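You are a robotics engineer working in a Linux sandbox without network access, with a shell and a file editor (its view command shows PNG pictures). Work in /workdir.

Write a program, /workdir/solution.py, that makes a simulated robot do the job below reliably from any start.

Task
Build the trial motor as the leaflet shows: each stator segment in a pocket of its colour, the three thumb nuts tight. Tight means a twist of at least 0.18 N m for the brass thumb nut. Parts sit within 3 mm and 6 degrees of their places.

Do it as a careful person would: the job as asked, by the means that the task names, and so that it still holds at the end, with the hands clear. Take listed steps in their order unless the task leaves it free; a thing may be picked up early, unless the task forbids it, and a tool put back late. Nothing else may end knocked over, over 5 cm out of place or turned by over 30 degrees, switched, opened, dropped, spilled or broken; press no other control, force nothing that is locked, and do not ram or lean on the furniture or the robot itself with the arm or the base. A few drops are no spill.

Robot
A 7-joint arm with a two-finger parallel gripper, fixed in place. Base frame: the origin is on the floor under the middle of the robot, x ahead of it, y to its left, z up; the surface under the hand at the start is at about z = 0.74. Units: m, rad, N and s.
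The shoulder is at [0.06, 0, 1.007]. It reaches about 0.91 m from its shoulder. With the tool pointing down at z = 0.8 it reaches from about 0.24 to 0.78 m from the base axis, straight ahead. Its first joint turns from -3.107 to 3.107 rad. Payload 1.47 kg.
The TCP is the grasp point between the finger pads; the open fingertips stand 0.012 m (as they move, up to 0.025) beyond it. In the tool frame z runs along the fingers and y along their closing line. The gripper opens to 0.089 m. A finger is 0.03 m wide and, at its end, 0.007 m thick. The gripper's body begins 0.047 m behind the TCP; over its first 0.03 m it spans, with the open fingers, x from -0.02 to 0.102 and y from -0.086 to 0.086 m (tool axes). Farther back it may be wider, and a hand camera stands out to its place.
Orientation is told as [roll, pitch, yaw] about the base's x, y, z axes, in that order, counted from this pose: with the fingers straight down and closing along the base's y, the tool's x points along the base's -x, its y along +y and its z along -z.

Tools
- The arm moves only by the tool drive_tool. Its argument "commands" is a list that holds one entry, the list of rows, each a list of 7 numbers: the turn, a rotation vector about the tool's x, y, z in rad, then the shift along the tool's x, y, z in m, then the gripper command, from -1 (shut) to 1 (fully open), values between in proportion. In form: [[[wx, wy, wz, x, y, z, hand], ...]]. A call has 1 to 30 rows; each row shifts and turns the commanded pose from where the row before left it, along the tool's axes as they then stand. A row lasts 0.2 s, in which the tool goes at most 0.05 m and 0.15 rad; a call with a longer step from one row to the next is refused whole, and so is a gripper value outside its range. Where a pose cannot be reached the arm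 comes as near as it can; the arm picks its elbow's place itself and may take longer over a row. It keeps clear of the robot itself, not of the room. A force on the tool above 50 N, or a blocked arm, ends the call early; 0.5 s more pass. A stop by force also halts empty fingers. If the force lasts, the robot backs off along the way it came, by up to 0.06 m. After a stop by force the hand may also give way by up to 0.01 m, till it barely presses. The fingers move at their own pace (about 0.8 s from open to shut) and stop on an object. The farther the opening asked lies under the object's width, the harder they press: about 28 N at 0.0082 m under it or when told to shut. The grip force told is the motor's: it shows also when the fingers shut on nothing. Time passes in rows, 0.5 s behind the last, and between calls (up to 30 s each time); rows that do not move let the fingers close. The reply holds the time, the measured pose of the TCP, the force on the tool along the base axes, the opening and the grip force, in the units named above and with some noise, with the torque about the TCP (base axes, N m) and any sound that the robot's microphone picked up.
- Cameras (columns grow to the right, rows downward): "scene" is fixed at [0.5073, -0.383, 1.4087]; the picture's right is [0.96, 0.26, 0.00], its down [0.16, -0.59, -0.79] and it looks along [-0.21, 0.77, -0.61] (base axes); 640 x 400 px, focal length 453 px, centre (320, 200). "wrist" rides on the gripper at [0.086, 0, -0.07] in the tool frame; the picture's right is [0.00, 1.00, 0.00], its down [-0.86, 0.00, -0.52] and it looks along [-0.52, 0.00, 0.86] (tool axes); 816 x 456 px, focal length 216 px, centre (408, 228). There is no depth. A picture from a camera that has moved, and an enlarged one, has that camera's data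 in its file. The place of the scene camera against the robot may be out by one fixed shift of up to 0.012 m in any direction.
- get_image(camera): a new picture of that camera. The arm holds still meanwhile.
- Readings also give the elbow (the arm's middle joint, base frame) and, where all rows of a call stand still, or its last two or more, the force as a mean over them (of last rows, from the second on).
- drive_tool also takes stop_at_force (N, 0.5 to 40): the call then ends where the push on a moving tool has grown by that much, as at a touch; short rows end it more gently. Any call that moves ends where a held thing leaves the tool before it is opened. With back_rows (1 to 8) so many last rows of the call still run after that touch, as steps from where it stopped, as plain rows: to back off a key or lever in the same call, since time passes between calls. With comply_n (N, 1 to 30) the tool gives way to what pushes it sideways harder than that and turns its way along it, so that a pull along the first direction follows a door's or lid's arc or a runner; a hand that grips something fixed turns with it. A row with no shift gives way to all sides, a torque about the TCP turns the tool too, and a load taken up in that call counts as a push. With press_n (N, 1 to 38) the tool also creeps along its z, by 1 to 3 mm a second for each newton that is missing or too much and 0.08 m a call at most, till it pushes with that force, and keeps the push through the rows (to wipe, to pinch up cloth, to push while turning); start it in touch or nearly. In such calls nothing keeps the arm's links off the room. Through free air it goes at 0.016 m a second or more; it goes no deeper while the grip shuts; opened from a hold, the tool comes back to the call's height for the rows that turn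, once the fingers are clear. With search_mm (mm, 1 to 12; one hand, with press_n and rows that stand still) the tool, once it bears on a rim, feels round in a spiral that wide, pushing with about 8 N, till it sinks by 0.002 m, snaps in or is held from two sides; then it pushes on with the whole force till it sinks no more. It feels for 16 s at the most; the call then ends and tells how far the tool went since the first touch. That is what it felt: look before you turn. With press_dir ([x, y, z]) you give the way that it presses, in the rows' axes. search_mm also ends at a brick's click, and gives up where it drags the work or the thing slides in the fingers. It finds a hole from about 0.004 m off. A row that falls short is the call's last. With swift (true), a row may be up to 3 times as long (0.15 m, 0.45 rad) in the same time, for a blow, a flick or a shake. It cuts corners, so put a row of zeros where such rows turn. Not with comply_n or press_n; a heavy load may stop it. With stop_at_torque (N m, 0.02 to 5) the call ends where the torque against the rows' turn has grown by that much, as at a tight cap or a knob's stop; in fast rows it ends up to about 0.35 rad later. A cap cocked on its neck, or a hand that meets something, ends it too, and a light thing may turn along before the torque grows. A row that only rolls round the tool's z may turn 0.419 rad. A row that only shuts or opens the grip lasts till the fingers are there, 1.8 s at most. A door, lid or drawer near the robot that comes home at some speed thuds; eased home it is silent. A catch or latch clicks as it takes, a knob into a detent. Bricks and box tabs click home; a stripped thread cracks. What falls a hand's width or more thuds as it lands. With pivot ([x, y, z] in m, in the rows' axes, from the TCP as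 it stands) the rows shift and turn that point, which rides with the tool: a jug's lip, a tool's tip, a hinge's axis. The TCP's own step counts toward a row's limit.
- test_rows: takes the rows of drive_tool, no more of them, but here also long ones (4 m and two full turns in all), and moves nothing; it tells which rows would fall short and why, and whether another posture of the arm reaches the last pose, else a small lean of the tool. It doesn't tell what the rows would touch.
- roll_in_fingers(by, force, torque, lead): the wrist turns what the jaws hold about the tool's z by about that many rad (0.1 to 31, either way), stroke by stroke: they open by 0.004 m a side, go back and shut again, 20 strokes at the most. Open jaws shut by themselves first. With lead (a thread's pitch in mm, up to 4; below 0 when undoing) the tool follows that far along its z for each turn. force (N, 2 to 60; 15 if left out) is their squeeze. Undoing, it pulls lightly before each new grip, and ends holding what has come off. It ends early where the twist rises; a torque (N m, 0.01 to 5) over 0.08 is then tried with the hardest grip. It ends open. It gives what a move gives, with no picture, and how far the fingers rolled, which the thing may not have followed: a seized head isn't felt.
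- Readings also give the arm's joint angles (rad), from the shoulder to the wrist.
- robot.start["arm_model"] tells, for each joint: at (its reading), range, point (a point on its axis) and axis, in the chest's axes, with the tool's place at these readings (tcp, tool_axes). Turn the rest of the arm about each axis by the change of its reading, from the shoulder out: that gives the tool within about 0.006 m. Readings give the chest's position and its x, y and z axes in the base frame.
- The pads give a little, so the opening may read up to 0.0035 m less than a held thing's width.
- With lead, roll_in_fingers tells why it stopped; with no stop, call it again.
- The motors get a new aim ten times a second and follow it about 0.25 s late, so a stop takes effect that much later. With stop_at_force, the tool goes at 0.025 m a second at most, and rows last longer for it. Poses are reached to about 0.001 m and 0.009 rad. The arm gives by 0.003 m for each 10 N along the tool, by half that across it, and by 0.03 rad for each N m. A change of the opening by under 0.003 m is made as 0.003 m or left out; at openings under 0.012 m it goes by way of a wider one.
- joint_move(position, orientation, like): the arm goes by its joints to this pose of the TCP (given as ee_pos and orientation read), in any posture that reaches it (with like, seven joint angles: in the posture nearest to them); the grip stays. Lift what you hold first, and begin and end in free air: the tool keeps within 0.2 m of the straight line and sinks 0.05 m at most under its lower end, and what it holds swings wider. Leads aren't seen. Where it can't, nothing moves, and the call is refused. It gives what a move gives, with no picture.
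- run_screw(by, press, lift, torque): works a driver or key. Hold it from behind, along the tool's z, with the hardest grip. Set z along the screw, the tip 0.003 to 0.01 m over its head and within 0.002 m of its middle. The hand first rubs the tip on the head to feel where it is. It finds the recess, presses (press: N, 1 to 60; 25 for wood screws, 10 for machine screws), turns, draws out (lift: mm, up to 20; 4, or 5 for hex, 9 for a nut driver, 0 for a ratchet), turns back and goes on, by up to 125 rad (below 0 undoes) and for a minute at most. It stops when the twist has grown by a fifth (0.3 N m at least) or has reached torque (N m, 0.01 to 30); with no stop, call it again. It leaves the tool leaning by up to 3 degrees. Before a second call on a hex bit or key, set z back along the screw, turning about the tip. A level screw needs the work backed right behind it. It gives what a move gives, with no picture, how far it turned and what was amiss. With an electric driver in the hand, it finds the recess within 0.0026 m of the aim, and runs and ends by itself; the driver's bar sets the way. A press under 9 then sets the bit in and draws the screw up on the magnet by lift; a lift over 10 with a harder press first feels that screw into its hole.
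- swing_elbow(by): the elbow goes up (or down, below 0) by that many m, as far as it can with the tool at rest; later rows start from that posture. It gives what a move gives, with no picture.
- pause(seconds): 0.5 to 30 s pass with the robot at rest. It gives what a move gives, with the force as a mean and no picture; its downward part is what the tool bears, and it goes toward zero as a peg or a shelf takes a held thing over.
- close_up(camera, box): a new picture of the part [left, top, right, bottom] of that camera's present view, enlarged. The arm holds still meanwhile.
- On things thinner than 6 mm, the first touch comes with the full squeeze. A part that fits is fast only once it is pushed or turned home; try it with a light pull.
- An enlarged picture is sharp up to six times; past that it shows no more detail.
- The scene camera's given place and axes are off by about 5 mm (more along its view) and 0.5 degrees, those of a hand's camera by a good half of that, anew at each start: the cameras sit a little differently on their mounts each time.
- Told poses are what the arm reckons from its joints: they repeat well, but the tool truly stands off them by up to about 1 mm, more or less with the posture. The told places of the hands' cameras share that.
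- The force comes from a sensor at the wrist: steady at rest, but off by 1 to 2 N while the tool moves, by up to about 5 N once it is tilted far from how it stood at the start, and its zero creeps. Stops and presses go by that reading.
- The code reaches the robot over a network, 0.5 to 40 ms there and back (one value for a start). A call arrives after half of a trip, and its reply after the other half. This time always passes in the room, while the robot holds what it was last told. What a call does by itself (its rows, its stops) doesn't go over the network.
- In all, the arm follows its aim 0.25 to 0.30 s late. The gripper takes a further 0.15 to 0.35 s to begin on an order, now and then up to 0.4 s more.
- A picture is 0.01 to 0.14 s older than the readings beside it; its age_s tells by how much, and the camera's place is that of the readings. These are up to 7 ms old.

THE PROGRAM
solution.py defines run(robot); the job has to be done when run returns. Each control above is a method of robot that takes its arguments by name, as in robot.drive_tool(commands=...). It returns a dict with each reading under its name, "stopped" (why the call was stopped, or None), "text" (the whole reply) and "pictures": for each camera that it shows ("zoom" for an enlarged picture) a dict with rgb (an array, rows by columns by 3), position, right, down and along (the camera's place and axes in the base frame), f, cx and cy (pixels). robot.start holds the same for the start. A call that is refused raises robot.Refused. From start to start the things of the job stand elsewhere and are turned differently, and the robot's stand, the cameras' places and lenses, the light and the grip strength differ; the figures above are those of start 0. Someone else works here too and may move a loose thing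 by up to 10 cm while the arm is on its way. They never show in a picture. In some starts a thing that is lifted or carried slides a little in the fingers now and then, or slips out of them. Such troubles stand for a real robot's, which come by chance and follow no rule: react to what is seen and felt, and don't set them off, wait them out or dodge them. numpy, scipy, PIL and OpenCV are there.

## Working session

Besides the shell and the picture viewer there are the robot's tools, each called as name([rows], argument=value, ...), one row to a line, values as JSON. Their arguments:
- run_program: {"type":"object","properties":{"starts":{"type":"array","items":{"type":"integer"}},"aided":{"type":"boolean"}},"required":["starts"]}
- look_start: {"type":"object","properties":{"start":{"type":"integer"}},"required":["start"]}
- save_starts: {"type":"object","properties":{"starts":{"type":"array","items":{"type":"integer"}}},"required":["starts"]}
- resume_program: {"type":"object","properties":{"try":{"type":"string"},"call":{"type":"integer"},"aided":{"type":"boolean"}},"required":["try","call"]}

Start 0 reads:
t: 0.0
ee_pos: [0.4333, 0.3058, 1.1131]
orientation: [0.0, 0.0, 0.0]
wrist_force: [0.0, 0.0, 0.0]
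ft_torque: [0.0, 0.0, 0.0]
gripper_width: 0.0888
gripper_force: 0.0
joint angles: [0.653, 0.028, 0.033, 1.59, -0.002, 1.524, -2.454]
elbow: [0.107, 0.038, 1.298]
chest position: [0.0001, -0.0002, 1.0071]
chest axes: [[1.0, 0.0002, 0.0], [-0.0002, 1.0, 0.0], [0.0, 0.0, 1.0]]
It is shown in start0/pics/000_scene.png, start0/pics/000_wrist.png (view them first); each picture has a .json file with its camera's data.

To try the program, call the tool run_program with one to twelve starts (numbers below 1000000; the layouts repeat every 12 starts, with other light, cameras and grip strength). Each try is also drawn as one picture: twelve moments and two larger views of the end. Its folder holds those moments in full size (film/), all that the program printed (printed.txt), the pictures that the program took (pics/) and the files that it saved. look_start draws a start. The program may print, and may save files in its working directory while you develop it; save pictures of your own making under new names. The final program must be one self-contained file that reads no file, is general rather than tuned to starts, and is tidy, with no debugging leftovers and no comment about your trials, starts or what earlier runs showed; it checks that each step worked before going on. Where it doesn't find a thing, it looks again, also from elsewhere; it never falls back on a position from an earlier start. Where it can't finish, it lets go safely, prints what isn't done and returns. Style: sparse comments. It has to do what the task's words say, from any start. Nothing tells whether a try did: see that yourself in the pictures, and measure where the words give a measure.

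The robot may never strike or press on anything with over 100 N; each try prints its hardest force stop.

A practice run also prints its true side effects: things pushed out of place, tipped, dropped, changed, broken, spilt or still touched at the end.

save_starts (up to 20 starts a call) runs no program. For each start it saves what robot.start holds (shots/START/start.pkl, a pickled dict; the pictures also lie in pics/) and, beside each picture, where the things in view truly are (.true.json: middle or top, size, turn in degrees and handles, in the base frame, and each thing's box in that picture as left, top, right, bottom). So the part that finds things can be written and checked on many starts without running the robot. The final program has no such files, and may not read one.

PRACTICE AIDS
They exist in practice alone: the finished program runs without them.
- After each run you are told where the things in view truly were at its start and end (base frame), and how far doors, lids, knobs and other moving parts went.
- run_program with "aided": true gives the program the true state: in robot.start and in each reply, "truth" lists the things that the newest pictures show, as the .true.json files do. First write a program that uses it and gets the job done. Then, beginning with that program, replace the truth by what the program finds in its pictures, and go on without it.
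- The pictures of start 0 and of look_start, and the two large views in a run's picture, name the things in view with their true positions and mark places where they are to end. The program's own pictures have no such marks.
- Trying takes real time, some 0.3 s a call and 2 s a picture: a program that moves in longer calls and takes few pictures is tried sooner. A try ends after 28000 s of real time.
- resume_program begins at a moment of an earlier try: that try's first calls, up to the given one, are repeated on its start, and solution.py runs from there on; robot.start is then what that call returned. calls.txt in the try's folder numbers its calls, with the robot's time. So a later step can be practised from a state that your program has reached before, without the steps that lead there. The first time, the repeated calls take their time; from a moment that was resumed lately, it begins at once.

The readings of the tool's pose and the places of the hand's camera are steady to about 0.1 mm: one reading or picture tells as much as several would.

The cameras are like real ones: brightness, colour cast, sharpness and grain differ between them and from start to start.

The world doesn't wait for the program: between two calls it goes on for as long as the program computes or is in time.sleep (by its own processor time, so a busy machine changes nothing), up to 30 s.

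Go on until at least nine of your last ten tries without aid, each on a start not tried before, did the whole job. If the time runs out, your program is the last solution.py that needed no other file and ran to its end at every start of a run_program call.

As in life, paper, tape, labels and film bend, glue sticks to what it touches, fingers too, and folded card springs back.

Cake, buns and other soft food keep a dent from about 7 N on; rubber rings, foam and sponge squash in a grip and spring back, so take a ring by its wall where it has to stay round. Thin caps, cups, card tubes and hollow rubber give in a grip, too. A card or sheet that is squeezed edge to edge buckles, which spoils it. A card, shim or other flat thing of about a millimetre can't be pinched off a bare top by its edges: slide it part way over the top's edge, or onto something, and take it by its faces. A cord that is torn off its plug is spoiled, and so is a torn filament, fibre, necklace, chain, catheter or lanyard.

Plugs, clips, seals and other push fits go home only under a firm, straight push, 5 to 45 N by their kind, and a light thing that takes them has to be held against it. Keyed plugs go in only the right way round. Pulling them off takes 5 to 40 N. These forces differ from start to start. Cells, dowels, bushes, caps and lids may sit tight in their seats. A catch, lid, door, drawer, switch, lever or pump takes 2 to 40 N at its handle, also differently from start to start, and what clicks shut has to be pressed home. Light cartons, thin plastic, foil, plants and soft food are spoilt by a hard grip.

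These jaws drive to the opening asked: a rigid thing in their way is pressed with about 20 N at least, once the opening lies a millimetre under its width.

```bash
cd /workdir; ls -laR . | head -50; cat start0/pics/*.json; nproc; free -g; python3 -c "import numpy, scipy, cv2, PIL; print(numpy.__version__, scipy.__version__, cv2.__version__, PIL.__version__)"
```

```text
.:
total 16
drwxr-xr-x  4 agent agent 4096 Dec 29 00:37 .
drwxr-xr-x 22 root  root  4096 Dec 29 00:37 ..
drwxr-xr-x  2 agent agent 4096 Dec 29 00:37 pics
drwxr-xr-x  3 agent agent 4096 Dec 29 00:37 start0

./pics:
total 8
drwxr-xr-x 2 agent agent 4096 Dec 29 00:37 .
drwxr-xr-x 4 agent agent 4096 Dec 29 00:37 ..

./start0:
total 12
drwxr-xr-x 3 agent agent 4096 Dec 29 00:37 .
drwxr-xr-x 4 agent agent 4096 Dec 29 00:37 ..
drwxr-xr-x 2 agent agent 4096 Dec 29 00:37 pics

./start0/pics:
total 968
drwxr-xr-x 2 agent agent   4096 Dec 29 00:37 .
drwxr-xr-x 3 agent agent   4096 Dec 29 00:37 ..
-rw-r--r-- 1 agent agent    196 Jan  1  1970 000_scene.json
-rw-r--r-- 1 agent agent 432166 Jan  1  1970 000_scene.png
-rw-r--r-- 1 agent agent    196 Jan  1  1970 000_wrist.json
-rw-r--r-- 1 agent agent 537907 Jan  1  1970 000_wrist.png
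{"position": [0.5073, -0.383, 1.4087], "right": [0.9649, 0.2627, 0.0], "down": [0.1594, -0.5857, -0.7947], "along": [-0.2088, 0.7668, -0.607], "f": 452.8, "cx": 320.0, "cy": 200.0, "age_s": 0.064}{"position": [0.3466, 0.3057, 1.1834], "right": [0.0018, 1.0, 0.0004], "down": [0.8559, -0.0018, 0.5172], "along": [0.5172, -0.0006, -0.8559], "f": 215.6, "cx": 408.0, "cy": 228.0, "age_s": 0.026}2
               total        used        free      shared  buff/cache   available
Mem:               3           0           3           0           0           3
Swap:              0           0           0
2.3.5 1.16.1 4.12.0 12.3.0
```

View /workdir/start0/pics/000_scene.png

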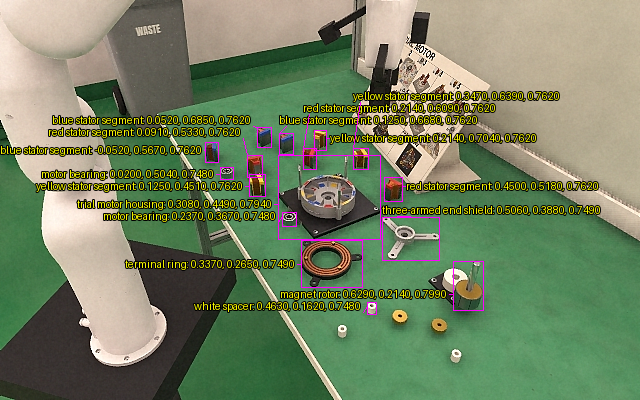

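View /workdir/start0/pics/000_wrist.png

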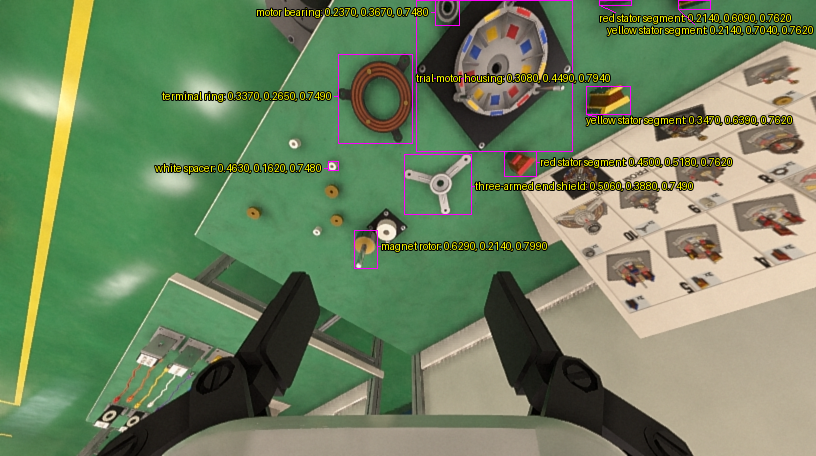

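save_starts(starts=[0,1,2,3,4,5,6,7,8,9,10,11])

```text
shots/0: start.pkl, pics/000_scene.true.json, pics/000_wrist.true.json
shots/1: start.pkl, pics/000_scene.true.json, pics/000_wrist.true.json
shots/2: start.pkl, pics/000_scene.true.json, pics/000_wrist.true.json
shots/3: start.pkl, pics/000_scene.true.json, pics/000_wrist.true.json
shots/4: start.pkl, pics/000_scene.true.json, pics/000_wrist.true.json
shots/5: start.pkl, pics/000_scene.true.json, pics/000_wrist.true.json
shots/6: start.pkl, pics/000_scene.true.json, pics/000_wrist.true.json
shots/7: start.pkl, pics/000_scene.true.json, pics/000_wrist.true.json
shots/8: start.pkl, pics/000_scene.true.json, pics/000_wrist.true.json
shots/9: start.pkl, pics/000_scene.true.json, pics/000_wrist.true.json
shots/10: start.pkl, pics/000_scene.true.json, pics/000_wrist.true.json
shots/11: start.pkl, pics/000_scene.true.json, pics/000_wrist.true.json
```

```bash
cd /workdir; ls -R shots/0; cat shots/0/pics/000_scene.true.json; echo; cat shots/0/pics/000_wrist.true.json; python3 -c "
import pickle
d=pickle.load(open('shots/0/start.pkl','rb'))
for k,v in d.items():
    if k!='pictures': print(k,':',v)
print({k:{a:(b if a!='rgb' else b.shape) for a,b in v.items()} for k,v in d['pictures'].items()})
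"; pip list 2>/dev/null
```

```text
shots/0:
pics
start.pkl

shots/0/pics:
000_scene.json
000_scene.png
000_scene.true.json
000_wrist.json
000_wrist.png
000_wrist.true.json
{"time_s": 0.0, "things": [{"name": "trial motor housing", "centre": [0.308, 0.449, 0.794], "size": [0.18, 0.18, 0.108], "yaw": -45.0, "tilt": 0, "foot_top_z": [0.74, 0.848], "box": [278, 155, 380, 239]}, {"name": "red stator segment", "centre": [0.45, 0.518, 0.762], "size": [0.037, 0.03, 0.044], "yaw": -33.0, "tilt": 0, "foot_top_z": [0.74, 0.784], "box": [384, 177, 402, 201]}, {"name": "yellow stator segment", "centre": [0.125, 0.451, 0.762], "size": [0.037, 0.03, 0.044], "yaw": -56.0, "tilt": 0, "foot_top_z": [0.74, 0.784], "box": [249, 174, 265, 196]}, {"name": "blue stator segment", "centre": [0.125, 0.668, 0.762], "size": [0.037, 0.03, 0.044], "yaw": -125.0, "tilt": 0, "foot_top_z": [0.74, 0.784], "box": [279, 133, 293, 154]}, {"name": "red stator segment", "centre": [0.214, 0.609, 0.762], "size": [0.037, 0.03, 0.044], "yaw": -87.0, "tilt": 0, "foot_top_z": [0.74, 0.784], "box": [303, 148, 316, 169]}, {"name": "yellow stator segment", "centre": [0.214, 0.704, 0.762], "size": [0.037, 0.03, 0.044], "yaw": -6.0, "tilt": 0, "foot_top_z": [0.74, 0.784], "box": [314, 130, 326, 150]}, {"name": "blue stator segment", "centre": [-0.052, 0.567, 0.762], "size": [0.037, 0.03, 0.044], "yaw": -65.0, "tilt": 0, "foot_top_z": [0.74, 0.784], "box": [205, 142, 218, 162]}, {"name": "red stator segment", "centre": [0.091, 0.533, 0.762], "size": [0.037, 0.03, 0.044], "yaw": 35.0, "tilt": 0, "foot_top_z": [0.74, 0.784], "box": [247, 155, 262, 177]}, {"name": "yellow stator segment", "centre": [0.347, 0.639, 0.762], "size": [0.037, 0.03, 0.044], "yaw": -59.0, "tilt": 0, "foot_top_z": [0.74, 0.784], "box": [353, 148,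 368, 169]}, {"name": "blue stator segment", "centre": [0.052, 0.685, 0.762], "size": [0.037, 0.03, 0.044], "yaw": -120.0, "tilt": 0, "foot_top_z": [0.74, 0.784], "box": [257, 127, 271, 147]}, {"name": "motor bearing", "centre": [0.02, 0.504, 0.748], "size": [0.032, 0.032, 0.016], "yaw": 162.0, "tilt": 0, "foot_top_z": [0.74, 0.756], "box": [220, 167, 233, 179]}, {"name": "motor bearing", "centre": [0.237, 0.367, 0.748], "size": [0.032, 0.032, 0.016], "yaw": 118.0, "tilt": 0, "foot_top_z": [0.74, 0.756], "box": [282, 212, 296, 226]}, {"name": "magnet rotor", "centre": [0.629, 0.214, 0.799], "size": [0.048, 0.048, 0.118], "yaw": 55.0, "tilt": 0, "foot_top_z": [0.74, 0.858], "box": [453, 261, 483, 310]}, {"name": "terminal ring", "centre": [0.337, 0.265, 0.749], "size": [0.128, 0.132, 0.017], "yaw": 153.0, "tilt": 0, "foot_top_z": [0.74, 0.757], "box": [301, 240, 362, 287]}, {"name": "three-armed end shield", "centre": [0.506, 0.388, 0.749], "size": [0.129, 0.134, 0.018], "yaw": 25.0, "tilt": 0, "foot_top_z": [0.74, 0.758], "box": [382, 217, 439, 260]}, {"name": "white spacer", "centre": [0.463, 0.162, 0.748], "size": [0.015, 0.015, 0.016], "yaw": 165.0, "tilt": 0, "foot_top_z": [0.74, 0.756], "box": [367, 302, 376, 314]}]}
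{"time_s": 0.0, "things": [{"name": "trial motor housing", "centre": [0.308, 0.449, 0.794], "size": [0.18, 0.18, 0.108], "yaw": -45.0, "tilt": 0, "foot_top_z": [0.74, 0.848], "box": [416, 0, 572, 151]}, {"name": "red stator segment", "centre": [0.45, 0.518, 0.762], "size": [0.037, 0.03, 0.044], "yaw": -33.0, "tilt": 0, "foot_top_z": [0.74, 0.784], "box": [504, 151, 536, 176]}, {"name": "yellow stator segment", "centre": [0.125, 0.451, 0.762], "size": [0.037, 0.03, 0.044], "yaw": -56.0, "tilt": 0, "foot_top_z": [0.74, 0.784]}, {"name": "blue stator segment", "centre": [0.125, 0.668, 0.762], "size": [0.037, 0.03, 0.044], "yaw": -125.0, "tilt": 0, "foot_top_z": [0.74, 0.784]}, {"name": "red stator segment", "centre": [0.214, 0.609, 0.762], "size": [0.037, 0.03, 0.044], "yaw": -87.0, "tilt": 0, "foot_top_z": [0.74, 0.784], "box": [599, 0, 631, 5]}, {"name": "yellow stator segment", "centre": [0.214, 0.704, 0.762], "size": [0.037, 0.03, 0.044], "yaw": -6.0, "tilt": 0, "foot_top_z": [0.74, 0.784], "box": [678, 0, 710, 9]}, {"name": "blue stator segment", "centre": [-0.052, 0.567, 0.762], "size": [0.037, 0.03, 0.044], "yaw": -65.0, "tilt": 0, "foot_top_z": [0.74, 0.784]}, {"name": "red stator segment", "centre": [0.091, 0.533, 0.762], "size": [0.037, 0.03, 0.044], "yaw": 35.0, "tilt": 0, "foot_top_z": [0.74, 0.784]}, {"name": "yellow stator segment", "centre": [0.347, 0.639, 0.762], "size": [0.037, 0.03, 0.044], "yaw": -59.0, "tilt": 0, "foot_top_z": [0.74, 0.784], "box": [586, 86, 630, 114]}, {"name": "blue stator segment", "centre": [0.052, 0.685, 0.762], "size": [0.037, 0.03, 0.044], "yaw": -120.0, "tilt": 0, "foot_top_z": [0.74, 0.784]}, {"name": "motor bearing", "centre": [0.02, 0.504, 0.748], "size": [0.032, 0.032, 0.016], "yaw": 162.0, "tilt": 0, "foot_top_z": [0.74, 0.756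]}, {"name": "motor bearing", "centre": [0.237, 0.367, 0.748], "size": [0.032, 0.032, 0.016], "yaw": 118.0, "tilt": 0, "foot_top_z": [0.74, 0.756], "box": [435, 0, 459, 25]}, {"name": "magnet rotor", "centre": [0.629, 0.214, 0.799], "size": [0.048, 0.048, 0.118], "yaw": 55.0, "tilt": 0, "foot_top_z": [0.74, 0.858], "box": [354, 230, 377, 268]}, {"name": "terminal ring", "centre": [0.337, 0.265, 0.749], "size": [0.128, 0.132, 0.017], "yaw": 153.0, "tilt": 0, "foot_top_z": [0.74, 0.757], "box": [338, 54, 412, 143]}, {"name": "three-armed end shield", "centre": [0.506, 0.388, 0.749], "size": [0.129, 0.134, 0.018], "yaw": 25.0, "tilt": 0, "foot_top_z": [0.74, 0.758], "box": [404, 154, 471, 214]}, {"name": "white spacer", "centre": [0.463, 0.162, 0.748], "size": [0.015, 0.015, 0.016], "yaw": 165.0, "tilt": 0, "foot_top_z": [0.74, 0.756], "box": [328, 161, 338, 170]}]}stopped : None
text : t: 0.0
ee_pos: [0.4333, 0.3058, 1.1131]
orientation: [0.0, 0.0, 0.0]
wrist_force: [0.0, 0.0, 0.0]
ft_torque: [0.0, 0.0, 0.0]
gripper_width: 0.0888
gripper_force: 0.0
joint angles: [0.653, 0.028, 0.033, 1.59, -0.002, 1.524, -2.454]
elbow: [0.107, 0.038, 1.298]
chest position: [0.0001, -0.0002, 1.0071]
chest axes: [[1.0, 0.0002, 0.0], [-0.0002, 1.0, 0.0], [0.0, 0.0, 1.0]]
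t : 0.0
ee_pos : [0.4333, 0.3058, 1.1131]
orientation : [0.0, 0.0, 0.0]
wrist_force : [0.0, 0.0, 0.0]
ft_torque : [0.0, 0.0, 0.0]
gripper_width : 0.0888
gripper_force : 0.0
joint angles : [0.653, 0.028, 0.033, 1.59, -0.002, 1.524, -2.454]
elbow : [0.107, 0.038, 1.298]
chest position : [0.0001, -0.0002, 1.0071]
chest axes : [[1.0, 0.0002, 0.0], [-0.0002, 1.0, 0.0], [0.0, 0.0, 1.0]]
arm_model : {'at': [0.65345, 0.02827, 0.03351, 1.5893, -0.00087, 1.52385, -2.45411], 'range': [[-3.05433, 3.05433], [-2.02458, 2.05949], [-3.05433, 3.05433], [-0.05236, 3.15905], [-3.05433, 3.05433], [-1.65806, 3.10669], [-3.05433, 3.05433]], 'point': [[0.06, 0.0, 0.0], [0.06, 0.0, 0.0], [0.0666, 0.005, 0.2929], [0.1071, 0.0383, 0.2914], [0.3745, 0.2575, 0.3529], [0.3745, 0.2575, 0.3529], [0.4333, 0.3058, 0.2559]], 'axis': [[0.0, 0.0, 1.0], [-0.6079, 0.794, 0.0], [0.0224, 0.0171, 0.9996], [-0.6342, 0.7731, 0.0009], [0.7723, 0.6336, -0.0466], [-0.6343, 0.7731, 0.0], [0.0002, 0.0002, -1.0]], 'slides': [False, False, False, False, False, False, False], 'tcp': [0.4333, 0.3058, 0.1061], 'tool_axes': [[-1.0, 0.0005, -0.0002], [0.0005, 1.0, 0.0002], [0.0002, 0.0002, -1.0]]}
{'scene': {'position': array([ 0.5073, -0.383 ,  1.4087]), 'right': array([0.9649, 0.2627, 0.    ]), 'down': array([ 0.1594, -0.5857, -0.7947]), 'along': array([-0.2088,  0.7668, -0.607 ]), 'f': 452.8, 'cx': 320.0, 'cy': 200.0, 'age_s': 0.064, 'rgb': (400, 640, 3)}, 'wrist': {'position': array([0.3466, 0.3057, 1.1834]), 'right': array([1.8e-03, 1.0e+00, 4.0e-04]), 'down': array([ 0.8559, -0.0018,  0.5172]), 'along': array([ 5.172e-01, -6.000e-04, -8.559e-01]), 'f': 215.6, 'cx': 408.0, 'cy': 228.0, 'age_s': 0.026, 'rgb': (456, 816, 3)}}
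```

```bash
cd /workdir; mkdir -p v; python3 -c "
import pickle, numpy as np, cv2, json
ims=[];imw=[]
for s in range(12):
    d=pickle.load(open(f'shots/{s}/start.pkl','rb'))
    ims.append(d['pictures']['scene']['rgb']); imw.append(d['pictures']['wrist']['rgb'])
    print(s,d['ee_pos'],d['orientation'],d['joint angles'],d['chest position'],d['gripper_width'])
    for c in ('scene','wrist'):
        p=d['pictures'][c]; print('   ',c,p['position'],p['along'],p['f'],p['rgb'].shape)
    t=json.load(open(f'shots/{s}/pics/000_scene.true.json'))
    print('   ',[(x['name'][:12],x['centre'],x['yaw']) for x in t['things'] if 'segment' not in x['name']])
for k in range(2):
    cv2.imwrite(f'v/scenes{k}.png',np.vstack([np.hstack(ims[6*k+i*2:6*k+i*2+2]) for i in range(3)])[...,::-1])
    cv2.imwrite(f'v/wrists{k}.png',np.vstack([np.hstack(imw[6*k+i*2:6*k+i*2+2]) for i in range(3)])[...,::-1])
"
```

```text
0 [0.4333, 0.3058, 1.1131] [0.0, 0.0, 0.0] [0.653, 0.028, 0.033, 1.59, -0.002, 1.524, -2.454] [0.0001, -0.0002, 1.0071] 0.0888
    scene [ 0.5073 -0.383   1.4087] [-0.2088  0.7668 -0.607 ] 452.8 (400, 640, 3)
    wrist [0.3466 0.3057 1.1834] [ 5.172e-01 -6.000e-04 -8.559e-01] 215.6 (456, 816, 3)
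    [('trial motor ', [0.308, 0.449, 0.794], -45.0), ('motor bearin', [0.02, 0.504, 0.748], 162.0), ('motor bearin', [0.237, 0.367, 0.748], 118.0), ('magnet rotor', [0.629, 0.214, 0.799], 55.0), ('terminal rin', [0.337, 0.265, 0.749], 153.0), ('three-armed ', [0.506, 0.388, 0.749], 25.0), ('white spacer', [0.463, 0.162, 0.748], 165.0)]
1 [0.4494, -0.1095, 1.0348] [0.0, -0.002, -0.002] [-0.745, -0.278, 0.417, 2.107, 0.115, 1.29, 2.768] [0.0001, -0.0001, 1.007] 0.0887
    scene [0.2972 0.2511 1.8579] [ 0.1759 -0.0543 -0.9829] 408.5 (400, 640, 3)
    wrist [ 0.3628 -0.1098  1.1051] [ 0.5189 -0.0016 -0.8549] 215.6 (456, 816, 3)
    [('trial motor ', [0.535, 0.15, 0.794], -90.0), ('motor bearin', [0.645, 0.244, 0.748], 135.0), ('motor bearin', [0.339, 0.195, 0.748], 38.0), ('magnet rotor', [0.811, -0.165, 0.799], -84.0), ('terminal rin', [0.392, 0.06, 0.749], 0.0), ('three-armed ', [0.58, -0.021, 0.749], -162.0), ('white spacer', [0.648, -0.147, 0.748], 160.0)]
2 [0.2948, 0.309, 1.0558] [0.0, 0.0, -0.002] [0.908, -0.309, 0.012, 2.1, 0.003, 1.349, -2.222] [0.0001, 0.0001, 1.0069] 0.0889
    scene [ 0.2143 -0.1343  1.8612] [ 0.1592  0.1902 -0.9687] 419.4 (400, 640, 3)
    wrist [0.2089 0.309  1.1261] [ 5.174e-01  3.000e-04 -8.557e-01] 215.6 (456, 816, 3)
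    [('trial motor ', [0.535, 0.1, 0.794], -90.0), ('motor bearin', [0.464, 0.391, 0.748], -99.0), ('motor bearin', [0.673, 0.068, 0.748], 46.0), ('magnet rotor', [0.605, -0.379, 0.799], -174.0), ('terminal rin', [0.394, -0.2, 0.749], 33.0), ('three-armed ', [0.573, -0.133, 0.749], -92.0), ('white spacer', [0.333, 0.032, 0.748], 121.0)]
3 [0.3623, 0.2883, 1.0817] [0.002, -0.001, 0.0] [0.717, -0.208, 0.038, 1.934, 0.009, 1.414, -2.388] [-0.0003, -0.0001, 1.0069] 0.0888
    scene [0.1078 0.0951 2.1819] [ 0.2017  0.2316 -0.9517] 549.5 (400, 640, 3)
    wrist [0.2758 0.2875 1.1518] [ 5.176e-01  4.000e-04 -8.556e-01] 215.6 (456, 816, 3)
    [('trial motor ', [0.343, 0.414, 0.794], -45.0), ('motor bearin', [0.37, 0.571, 0.748], -39.0), ('motor bearin', [0.223, 0.275, 0.748], 78.0), ('magnet rotor', [0.542, 0.034, 0.799], -17.0), ('terminal rin', [0.448, 0.214, 0.749], 51.0), ('three-armed ', [0.542, 0.337, 0.749], -137.0), ('white spacer', [0.601, 0.132, 0.748], 35.0)]
4 [0.2623, 0.458, 1.1045] [0.0, 0.0, 0.0] [1.147, 0.089, 0.009, 1.541, 0.0, 1.511, -1.986] [0.0, -0.0001, 1.0071] 0.0888
    scene [ 0.4056 -0.4336  1.5309] [ 0.0213  0.7137 -0.7001] 461.2 (400, 640, 3)
    wrist [0.1755 0.458  1.1751] [ 5.166e-01  2.000e-04 -8.562e-01] 215.6 (456, 816, 3)
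    [('trial motor ', [0.484, 0.343, 0.794], -45.0), ('motor bearin', [0.569, 0.418, 0.748], -106.0), ('motor bearin', [0.386, 0.46, 0.748], 59.0), ('magnet rotor', [0.874, 0.324, 0.799], -164.0), ('terminal rin', [0.542, 0.129, 0.749], -55.0), ('three-armed ', [0.704, 0.262, 0.749], -62.0), ('white spacer', [0.724, -0.041, 0.748], -99.0)]
5 [0.0977, 0.3504, 1.0528] [0.002, -0.002, 0.0] [1.457, -0.433, 0.005, 2.213, 0.002, 1.36, -1.681] [0.0002, -0.0, 1.007] 0.0887
    scene [0.2176 0.3078 1.8533] [ 0.2472  0.0729 -0.9662] 455.0 (400, 640, 3)
    wrist [0.0121 0.3504 1.1232] [ 0.5176  0.     -0.8556] 215.6 (456, 816, 3)
    [('trial motor ', [0.449, 0.449, 0.794], -45.0), ('motor bearin', [0.253, 0.399, 0.748], 95.0), ('motor bearin', [0.361, 0.291, 0.748], -135.0), ('magnet rotor', [0.853, 0.196, 0.764], -125.0), ('terminal rin', [0.555, 0.22, 0.749], 35.0), ('three-armed ', [0.708, 0.354, 0.749], 36.0), ('white spacer', [0.651, 0.143, 0.748], -12.0)]
6 [0.4003, 0.2321, 1.079] [0.0, 0.0, 0.0] [0.86, -0.232, -0.23, 1.957, -0.052, 1.412, -2.496] [0.0, 0.0, 1.007] 0.0888
    scene [0.1987 0.0649 2.2291] [ 0.1432  0.2286 -0.9629] 549.5 (400, 640, 3)
    wrist [0.3138 0.2317 1.1494] [ 5.160e-01 -8.000e-04 -8.565e-01] 215.6 (456, 816, 3)
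    [('trial motor ', [0.378, 0.449, 0.794], -45.0), ('motor bearin', [0.281, 0.346, 0.748], -173.0), ('motor bearin', [0.16, 0.53, 0.748], 113.0), ('magnet rotor', [0.788, 0.199, 0.764], -119.0), ('terminal rin', [0.431, 0.208, 0.749], -177.0), ('three-armed ', [0.573, 0.37, 0.749], -73.0), ('white spacer', [0.724, 0.355, 0.748], -71.0)]
7 [0.2622, 0.4181, 1.1227] [0.0, 0.0, 0.0] [1.117, -0.03, 0.003, 1.628, 0.0, 1.543, -2.021] [-0.0002, 0.0001, 1.007] 0.0888
    scene [ 0.5492 -0.3403  1.6286] [-0.1442  0.6197 -0.7715] 432.0 (400, 640, 3)
    wrist [0.1764 0.4185 1.1929] [ 0.517   0.0009 -0.856 ] 215.6 (456, 816, 3)
    [('trial motor ', [0.414, 0.414, 0.794], -45.0), ('motor bearin', [0.035, 0.563, 0.748], 45.0), ('motor bearin', [0.574, 0.285, 0.748], 141.0), ('magnet rotor', [0.69, 0.284, 0.799], -120.0), ('terminal rin', [0.47, 0.207, 0.749], -30.0), ('three-armed ', [0.606, 0.422, 0.749], -113.0), ('white spacer', [0.645, 0.137, 0.748], 85.0)]
8 [0.3816, -0.1759, 1.0649] [0.0, 0.0, 0.0] [-0.644, -0.386, 0.117, 2.138, 0.045, 1.386, 2.599] [-0.0, -0.0001, 1.0071] 0.0889
    scene [0.2878 0.3972 1.8435] [ 0.1523 -0.2064 -0.9665] 396.4 (400, 640, 3)
    wrist [ 0.2946 -0.1758  1.1351] [ 0.5174  0.0014 -0.8557] 215.6 (456, 816, 3)
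    [('trial motor ', [0.535, 0.15, 0.794], -90.0), ('motor bearin', [0.69, 0.344, 0.748], -75.0), ('motor bearin', [0.578, 0.366, 0.748], 47.0), ('magnet rotor', [0.367, 0.046, 0.799], 28.0), ('terminal rin', [0.463, -0.117, 0.749], 2.0), ('three-armed ', [0.643, -0.043, 0.749], -118.0), ('white spacer', [0.538, -0.227, 0.748], -30.0)]
9 [0.1887, 0.4217, 1.0541] [0.0, 0.0, 0.0] [1.262, -0.133, 0.012, 1.936, 0.002, 1.337, -1.869] [-0.0002, -0.0001, 1.007] 0.0889
    scene [ 0.4546 -0.0945  1.8537] [-0.0252  0.2766 -0.9607] 420.2 (400, 640, 3)
    wrist [0.1017 0.4213 1.1243] [ 5.167e-01  7.000e-04 -8.562e-01] 215.6 (456, 816, 3)
    [('trial motor ', [0.449, 0.308, 0.794], -45.0), ('motor bearin', [0.151, 0.507, 0.748], 105.0), ('motor bearin', [0.341, 0.206, 0.748], 152.0), ('magnet rotor', [0.64, -0.07, 0.799], 6.0), ('terminal rin', [0.474, 0.077, 0.749], -10.0), ('three-armed ', [0.658, 0.209, 0.749], -29.0), ('white spacer', [0.709, 0.092, 0.748], 141.0)]
10 [0.0155, 0.4349, 1.0948] [0.002, 0.002, -0.003] [1.649, -0.138, 0.021, 1.826, 0.005, 1.452, -1.47] [-0.0, -0.0001, 1.0069] 0.0888
    scene [0.1433 0.1827 1.8754] [ 0.2406  0.2844 -0.928 ] 497.0 (400, 640, 3)
    wrist [-0.071   0.4348  1.1652] [ 5.151e-01  1.000e-04 -8.571e-01] 215.6 (456, 816, 3)
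    [('trial motor ', [0.449, 0.449, 0.794], -45.0), ('motor bearin', [0.14, 0.501, 0.748], 81.0), ('motor bearin', [0.263, 0.381, 0.748], -53.0), ('magnet rotor', [0.83, 0.162, 0.799], -123.0), ('terminal rin', [0.531, 0.247, 0.749], -137.0), ('three-armed ', [0.644, 0.393, 0.749], -42.0), ('white spacer', [0.735, -0.012, 0.748], 59.0)]
11 [0.357, 0.3779, 1.1174] [0.0, 0.0, 0.0] [0.883, 0.024, 0.021, 1.58, 0.0, 1.536, -2.238] [-0.0, 0.0001, 1.0071] 0.089
    scene [0.248  0.119  2.1738] [ 0.1275  0.169  -0.9773] 549.5 (400, 640, 3)
    wrist [0.2703 0.3778 1.188 ] [ 5.162e-01  1.000e-04 -8.565e-01] 215.6 (456, 816, 3)
    [('trial motor ', [0.414, 0.414, 0.794], -45.0), ('motor bearin', [0.117, 0.469, 0.748], -120.0), ('motor bearin', [0.323, 0.635, 0.748], -67.0), ('magnet rotor', [0.797, 0.163, 0.799], 37.0), ('terminal rin', [0.423, 0.241, 0.749], 138.0), ('three-armed ', [0.598, 0.351, 0.749], 120.0), ('white spacer', [0.491, 0.065, 0.748], 36.0)]
```

View /workdir/v/scenes0.png

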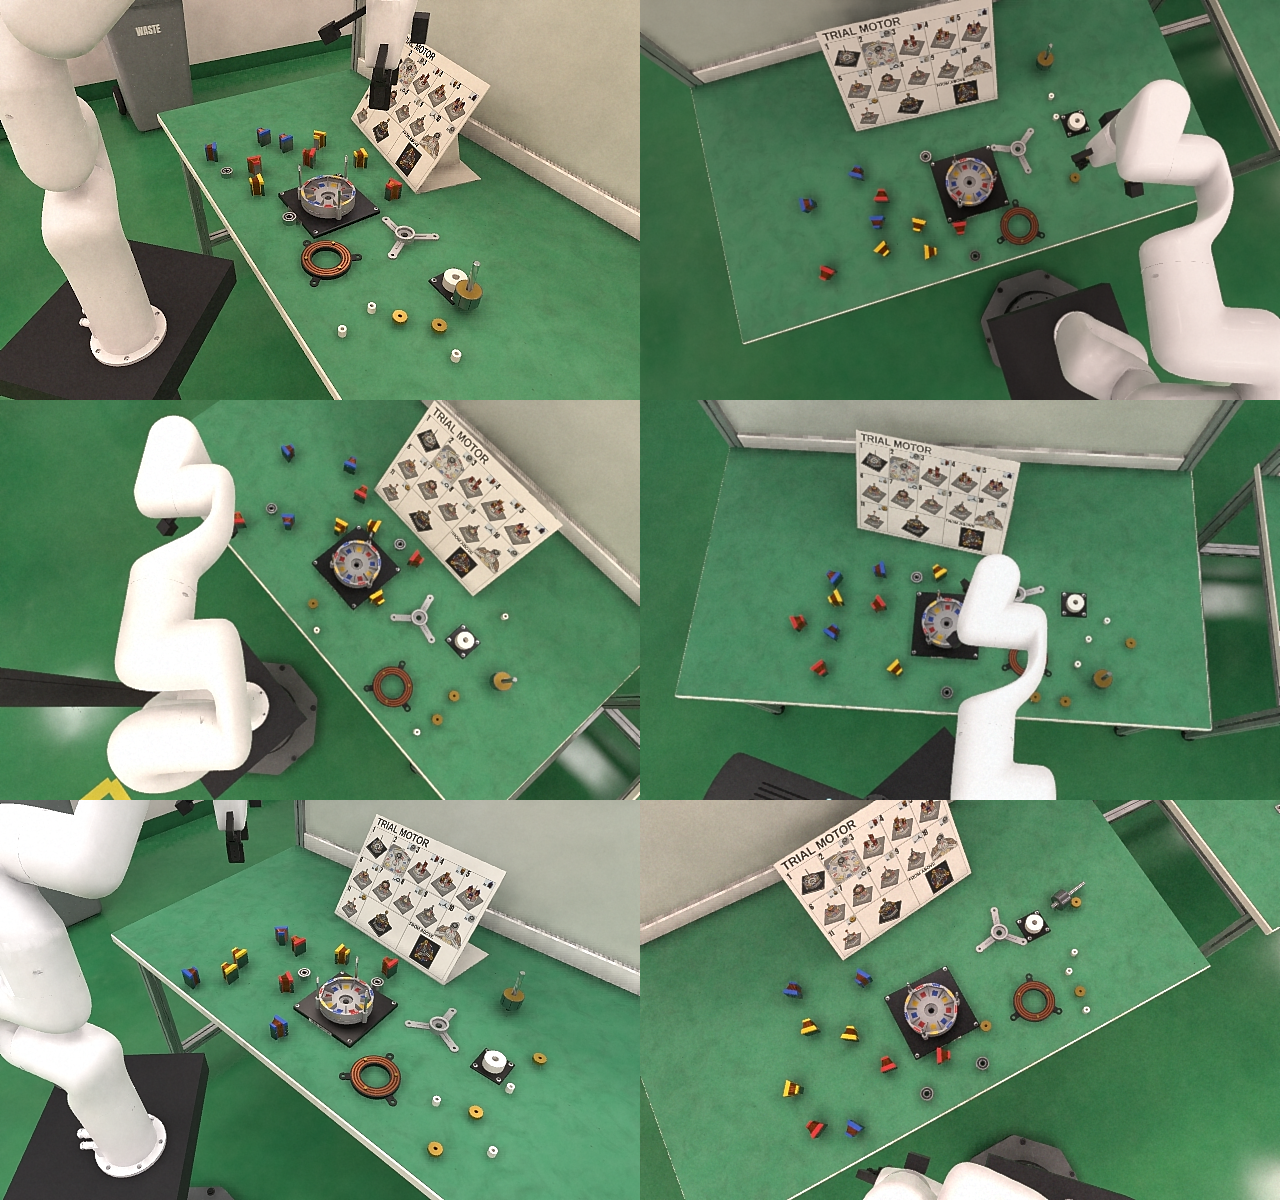

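View /workdir/v/scenes1.png

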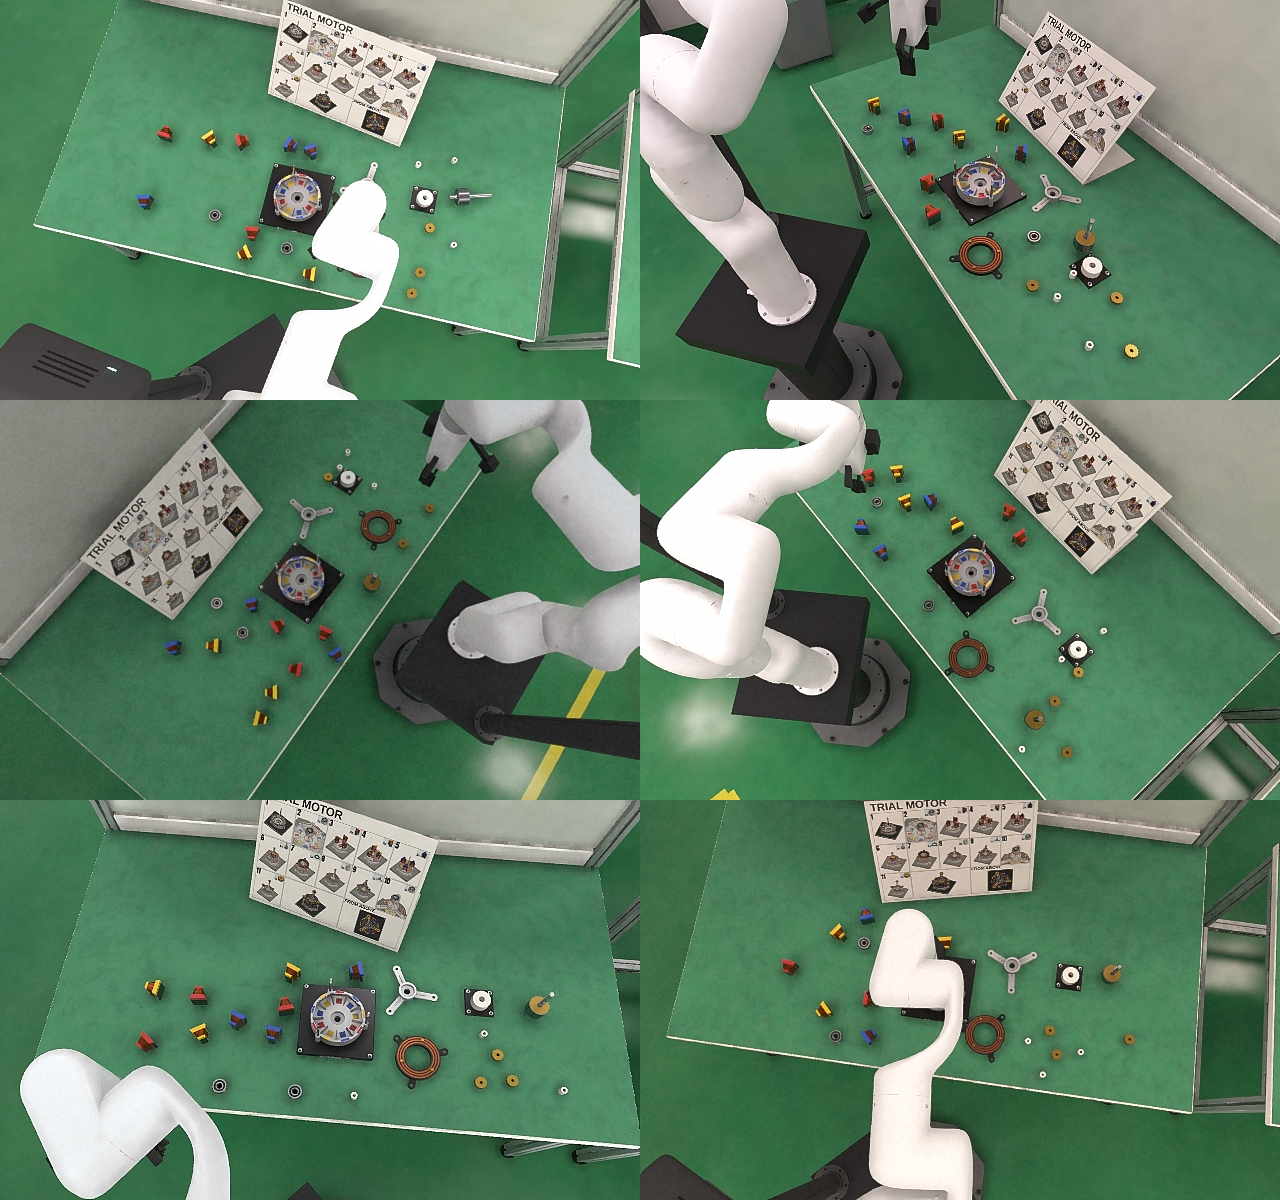

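View /workdir/v/wrists0.png

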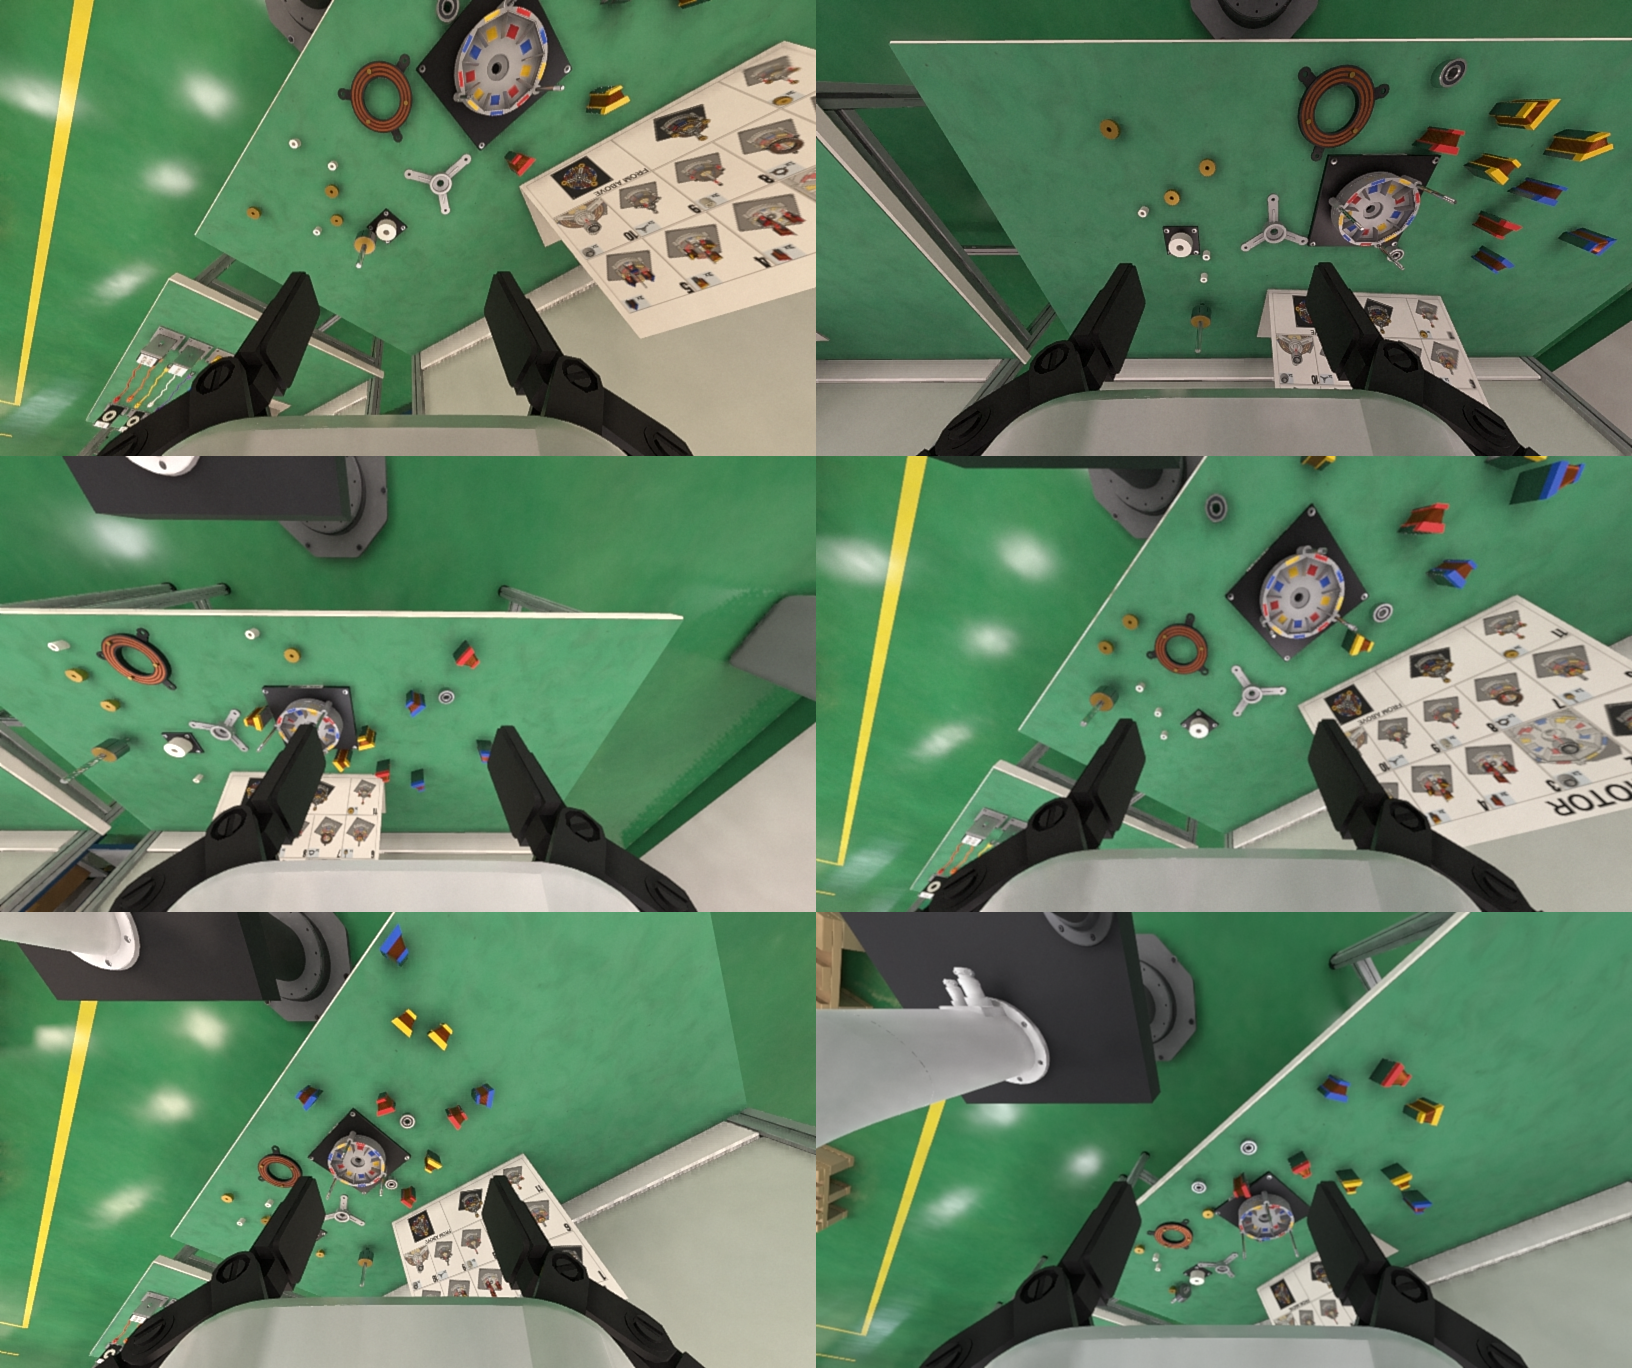

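```bash
cd /workdir; python3 -c "
import json
for s in range(12):
    t=json.load(open(f'shots/{s}/pics/000_scene.true.json'))['things']
    w=json.load(open(f'shots/{s}/pics/000_wrist.true.json'))['things']
    print(s,len(t),len(w),set(x['name'] for x in t+w)-{'trial motor housing','red stator segment','yellow stator segment','blue stator segment','motor bearing','magnet rotor','terminal ring','three-armed end shield'})
    print([x for x in t if 'rotor' in x['name']])
"
```

```text
0 16 16 {'white spacer'}
[{'name': 'magnet rotor', 'centre': [0.629, 0.214, 0.799], 'size': [0.048, 0.048, 0.118], 'yaw': 55.0, 'tilt': 0, 'foot_top_z': [0.74, 0.858], 'box': [453, 261, 483, 310]}]
1 16 16 {'white spacer'}
[{'name': 'magnet rotor', 'centre': [0.811, -0.165, 0.799], 'size': [0.048, 0.048, 0.118], 'yaw': -84.0, 'tilt': 0, 'foot_top_z': [0.74, 0.858], 'box': [396, 43, 414, 71]}]
2 16 16 {'white spacer'}
[{'name': 'magnet rotor', 'centre': [0.605, -0.379, 0.799], 'size': [0.048, 0.048, 0.118], 'yaw': -174.0, 'tilt': 0, 'foot_top_z': [0.74, 0.858], 'box': [489, 272, 517, 291]}]
3 16 16 {'white spacer'}
[{'name': 'magnet rotor', 'centre': [0.542, 0.034, 0.799], 'size': [0.048, 0.048, 0.118], 'yaw': -17.0, 'tilt': 0, 'foot_top_z': [0.74, 0.858], 'box': [451, 269, 473, 290]}]
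4 16 16 {'white spacer'}
[{'name': 'magnet rotor', 'centre': [0.874, 0.324, 0.799], 'size': [0.048, 0.048, 0.118], 'yaw': -164.0, 'tilt': 0, 'foot_top_z': [0.74, 0.858], 'box': [500, 171, 526, 211]}]
5 16 16 {'white spacer'}
[{'name': 'magnet rotor', 'centre': [0.853, 0.196, 0.764], 'size': [0.048, 0.048, 0.118], 'yaw': -125.0, 'tilt': 90, 'foot_top_z': [0.73, 0.797], 'box': [410, 81, 445, 111]}]
6 16 16 {'white spacer'}
[{'name': 'magnet rotor', 'centre': [0.788, 0.199, 0.764], 'size': [0.048, 0.048, 0.118], 'yaw': -119.0, 'tilt': 90, 'foot_top_z': [0.735, 0.792], 'box': [449, 188, 492, 206]}]
7 16 16 {'white spacer'}
[{'name': 'magnet rotor', 'centre': [0.69, 0.284, 0.799], 'size': [0.048, 0.048, 0.118], 'yaw': -120.0, 'tilt': 0, 'foot_top_z': [0.74, 0.858], 'box': [433, 218, 456, 253]}]
8 16 16 {'white spacer'}
[{'name': 'magnet rotor', 'centre': [0.367, 0.046, 0.799], 'size': [0.048, 0.048, 0.118], 'yaw': 28.0, 'tilt': 0, 'foot_top_z': [0.74, 0.858], 'box': [363, 172, 381, 193]}]
9 16 16 {'white spacer'}
[{'name': 'magnet rotor', 'centre': [0.64, -0.07, 0.799], 'size': [0.048, 0.048, 0.118], 'yaw': 6.0, 'tilt': 0, 'foot_top_z': [0.74, 0.858], 'box': [384, 309, 405, 330]}]
10 16 16 {'white spacer'}
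[{'name': 'magnet rotor', 'centre': [0.83, 0.162, 0.799], 'size': [0.048, 0.048, 0.118], 'yaw': -123.0, 'tilt': 0, 'foot_top_z': [0.74, 0.858], 'box': [525, 192, 555, 219]}]
11 16 16 {'white spacer'}
[{'name': 'magnet rotor', 'centre': [0.797, 0.163, 0.799], 'size': [0.048, 0.048, 0.118], 'yaw': 37.0, 'tilt': 0, 'foot_top_z': [0.74, 0.858], 'box': [461, 164, 482, 185]}]
```

```bash
cd /workdir; cat > solution.py <<'EOF'
import numpy as np
def run(robot):
    print([m for m in dir(robot) if not m.startswith('_')])
    r = robot.close_up(camera='scene', box=[240, 0, 450, 155])
    print(r['text'])
    print({k:{a:(b if a!='rgb' else b.shape) for a,b in v.items()} for k,v in r['pictures'].items()})
    print(r.keys())
    for box in ([250,10,350,70],[340,25,440,90],[245,55,345,125],[330,75,430,150],[290,170,390,270],[385,150,500,230],[380,220,530,300],[130,160,300,260]):
        r = robot.close_up(camera='scene', box=box)
        p=r['pictures']['zoom']
        print(box,p['rgb'].shape,p['f'],p['cx'],p['cy'],r.get('t'))
EOF
```

```text
(no output)
```

run_program(starts=[10])

```text
start 10: the program ran to its end; ended at 0 s after 9 calls; force stops 0; side effects: none; picture: runs/002_start10/film.png
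truly, at the start (base frame, m): trial motor housing middle [0.449, 0.449, 0.794], turned -45.0 degrees; red stator segment middle [0.232, 0.708, 0.762], turned 140.0 degrees; yellow stator segment middle [0.178, 0.624, 0.762], turned -15.0 degrees; blue stator segment middle [0.306, 0.516, 0.762], turned -53.0 degrees; red stator segment middle [0.374, 0.553, 0.762], turned 150.0 degrees; yellow stator segment middle [0.158, 0.792, 0.762], turned -141.0 degrees; blue stator segment middle [0.564, 0.513, 0.762], turned -120.0 degrees; red stator segment middle [0.067, 0.689, 0.762], turned -83.0 degrees; yellow stator segment middle [0.438, 0.611, 0.762], turned -70.0 degrees; blue stator segment middle [0.262, 0.598, 0.762], turned -66.0 degrees; motor bearing middle [0.14, 0.501, 0.748], turned 81.0 degrees; motor bearing middle [0.263, 0.381, 0.748], turned -53.0 degrees; magnet rotor middle [0.83, 0.162, 0.799], turned -123.0 degrees; terminal ring middle [0.531, 0.247, 0.749], turned -137.0 degrees; three-armed end shield middle [0.644, 0.393, 0.749], turned -42.0 degrees; white spacer middle [0.735, -0.012, 0.748], turned 59.0 degrees
truly, at the end (base frame, m): trial motor housing middle [0.449, 0.449, 0.794], turned -45.0 degrees; red stator segment middle [0.232, 0.708, 0.762], turned 140.0 degrees; yellow stator segment middle [0.178, 0.624, 0.762], turned -15.0 degrees; blue stator segment middle [0.306, 0.516, 0.762], turned -53.0 degrees; red stator segment middle [0.374, 0.553, 0.762], turned 150.0 degrees; yellow stator segment middle [0.158, 0.792, 0.762], turned -141.0 degrees; blue stator segment middle [0.564, 0.513, 0.762], turned -120.0 degrees; red stator segment middle [0.067, 0.689, 0.762], turned -83.0 degrees; yellow stator segment middle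 [0.438, 0.611, 0.762], turned -70.0 degrees; blue stator segment middle [0.262, 0.598, 0.762], turned -66.0 degrees; motor bearing middle [0.14, 0.501, 0.748], turned 81.0 degrees; motor bearing middle [0.263, 0.381, 0.748], turned -53.0 degrees; magnet rotor middle [0.83, 0.162, 0.799], turned -123.0 degrees; terminal ring middle [0.531, 0.247, 0.749], turned -137.0 degrees; three-armed end shield middle [0.644, 0.393, 0.749], turned -42.0 degrees; white spacer middle [0.735, -0.012, 0.748], turned 59.0 degrees
['Refused', 'start']
2.58 times; it has an f, cx and cy of its own
{'zoom': {'position': array([0.1433, 0.1827, 1.8754]), 'right': array([ 0.7635, -0.6458,  0.    ]), 'down': array([-0.5993, -0.7085, -0.3725]), 'along': array([ 0.2406,  0.2844, -0.928 ]), 'f': 1282.6, 'cx': 255.5, 'cy': 516.1, 'age_s': 0.029, 'rgb': (400, 640, 3)}}
dict_keys(['stopped', 'text', '2.58 times; it has an f, cx and cy of its own', 'pictures'])
[250, 10, 350, 70] (400, 640, 3) 3180.9 448.0 1224.0 None
[340, 25, 440, 90] (400, 640, 3) 3058.5 -110.8 1076.9 None
[245, 55, 345, 125] (400, 640, 3) 2840.1 462.9 828.6 None
[330, 75, 430, 150] (400, 640, 3) 2650.7 0.0 666.7 None
[290, 170, 390, 270] (400, 640, 3) 1988.1 240.0 120.0 None
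[385, 150, 500, 230] (400, 640, 3) 2485.1 -292.5 250.0 None
[380, 220, 530, 300] (400, 640, 3) 2120.6 -256.0 -56.0 None
[130, 160, 300, 260] (400, 640, 3) 1871.1 715.3 162.4 None
```

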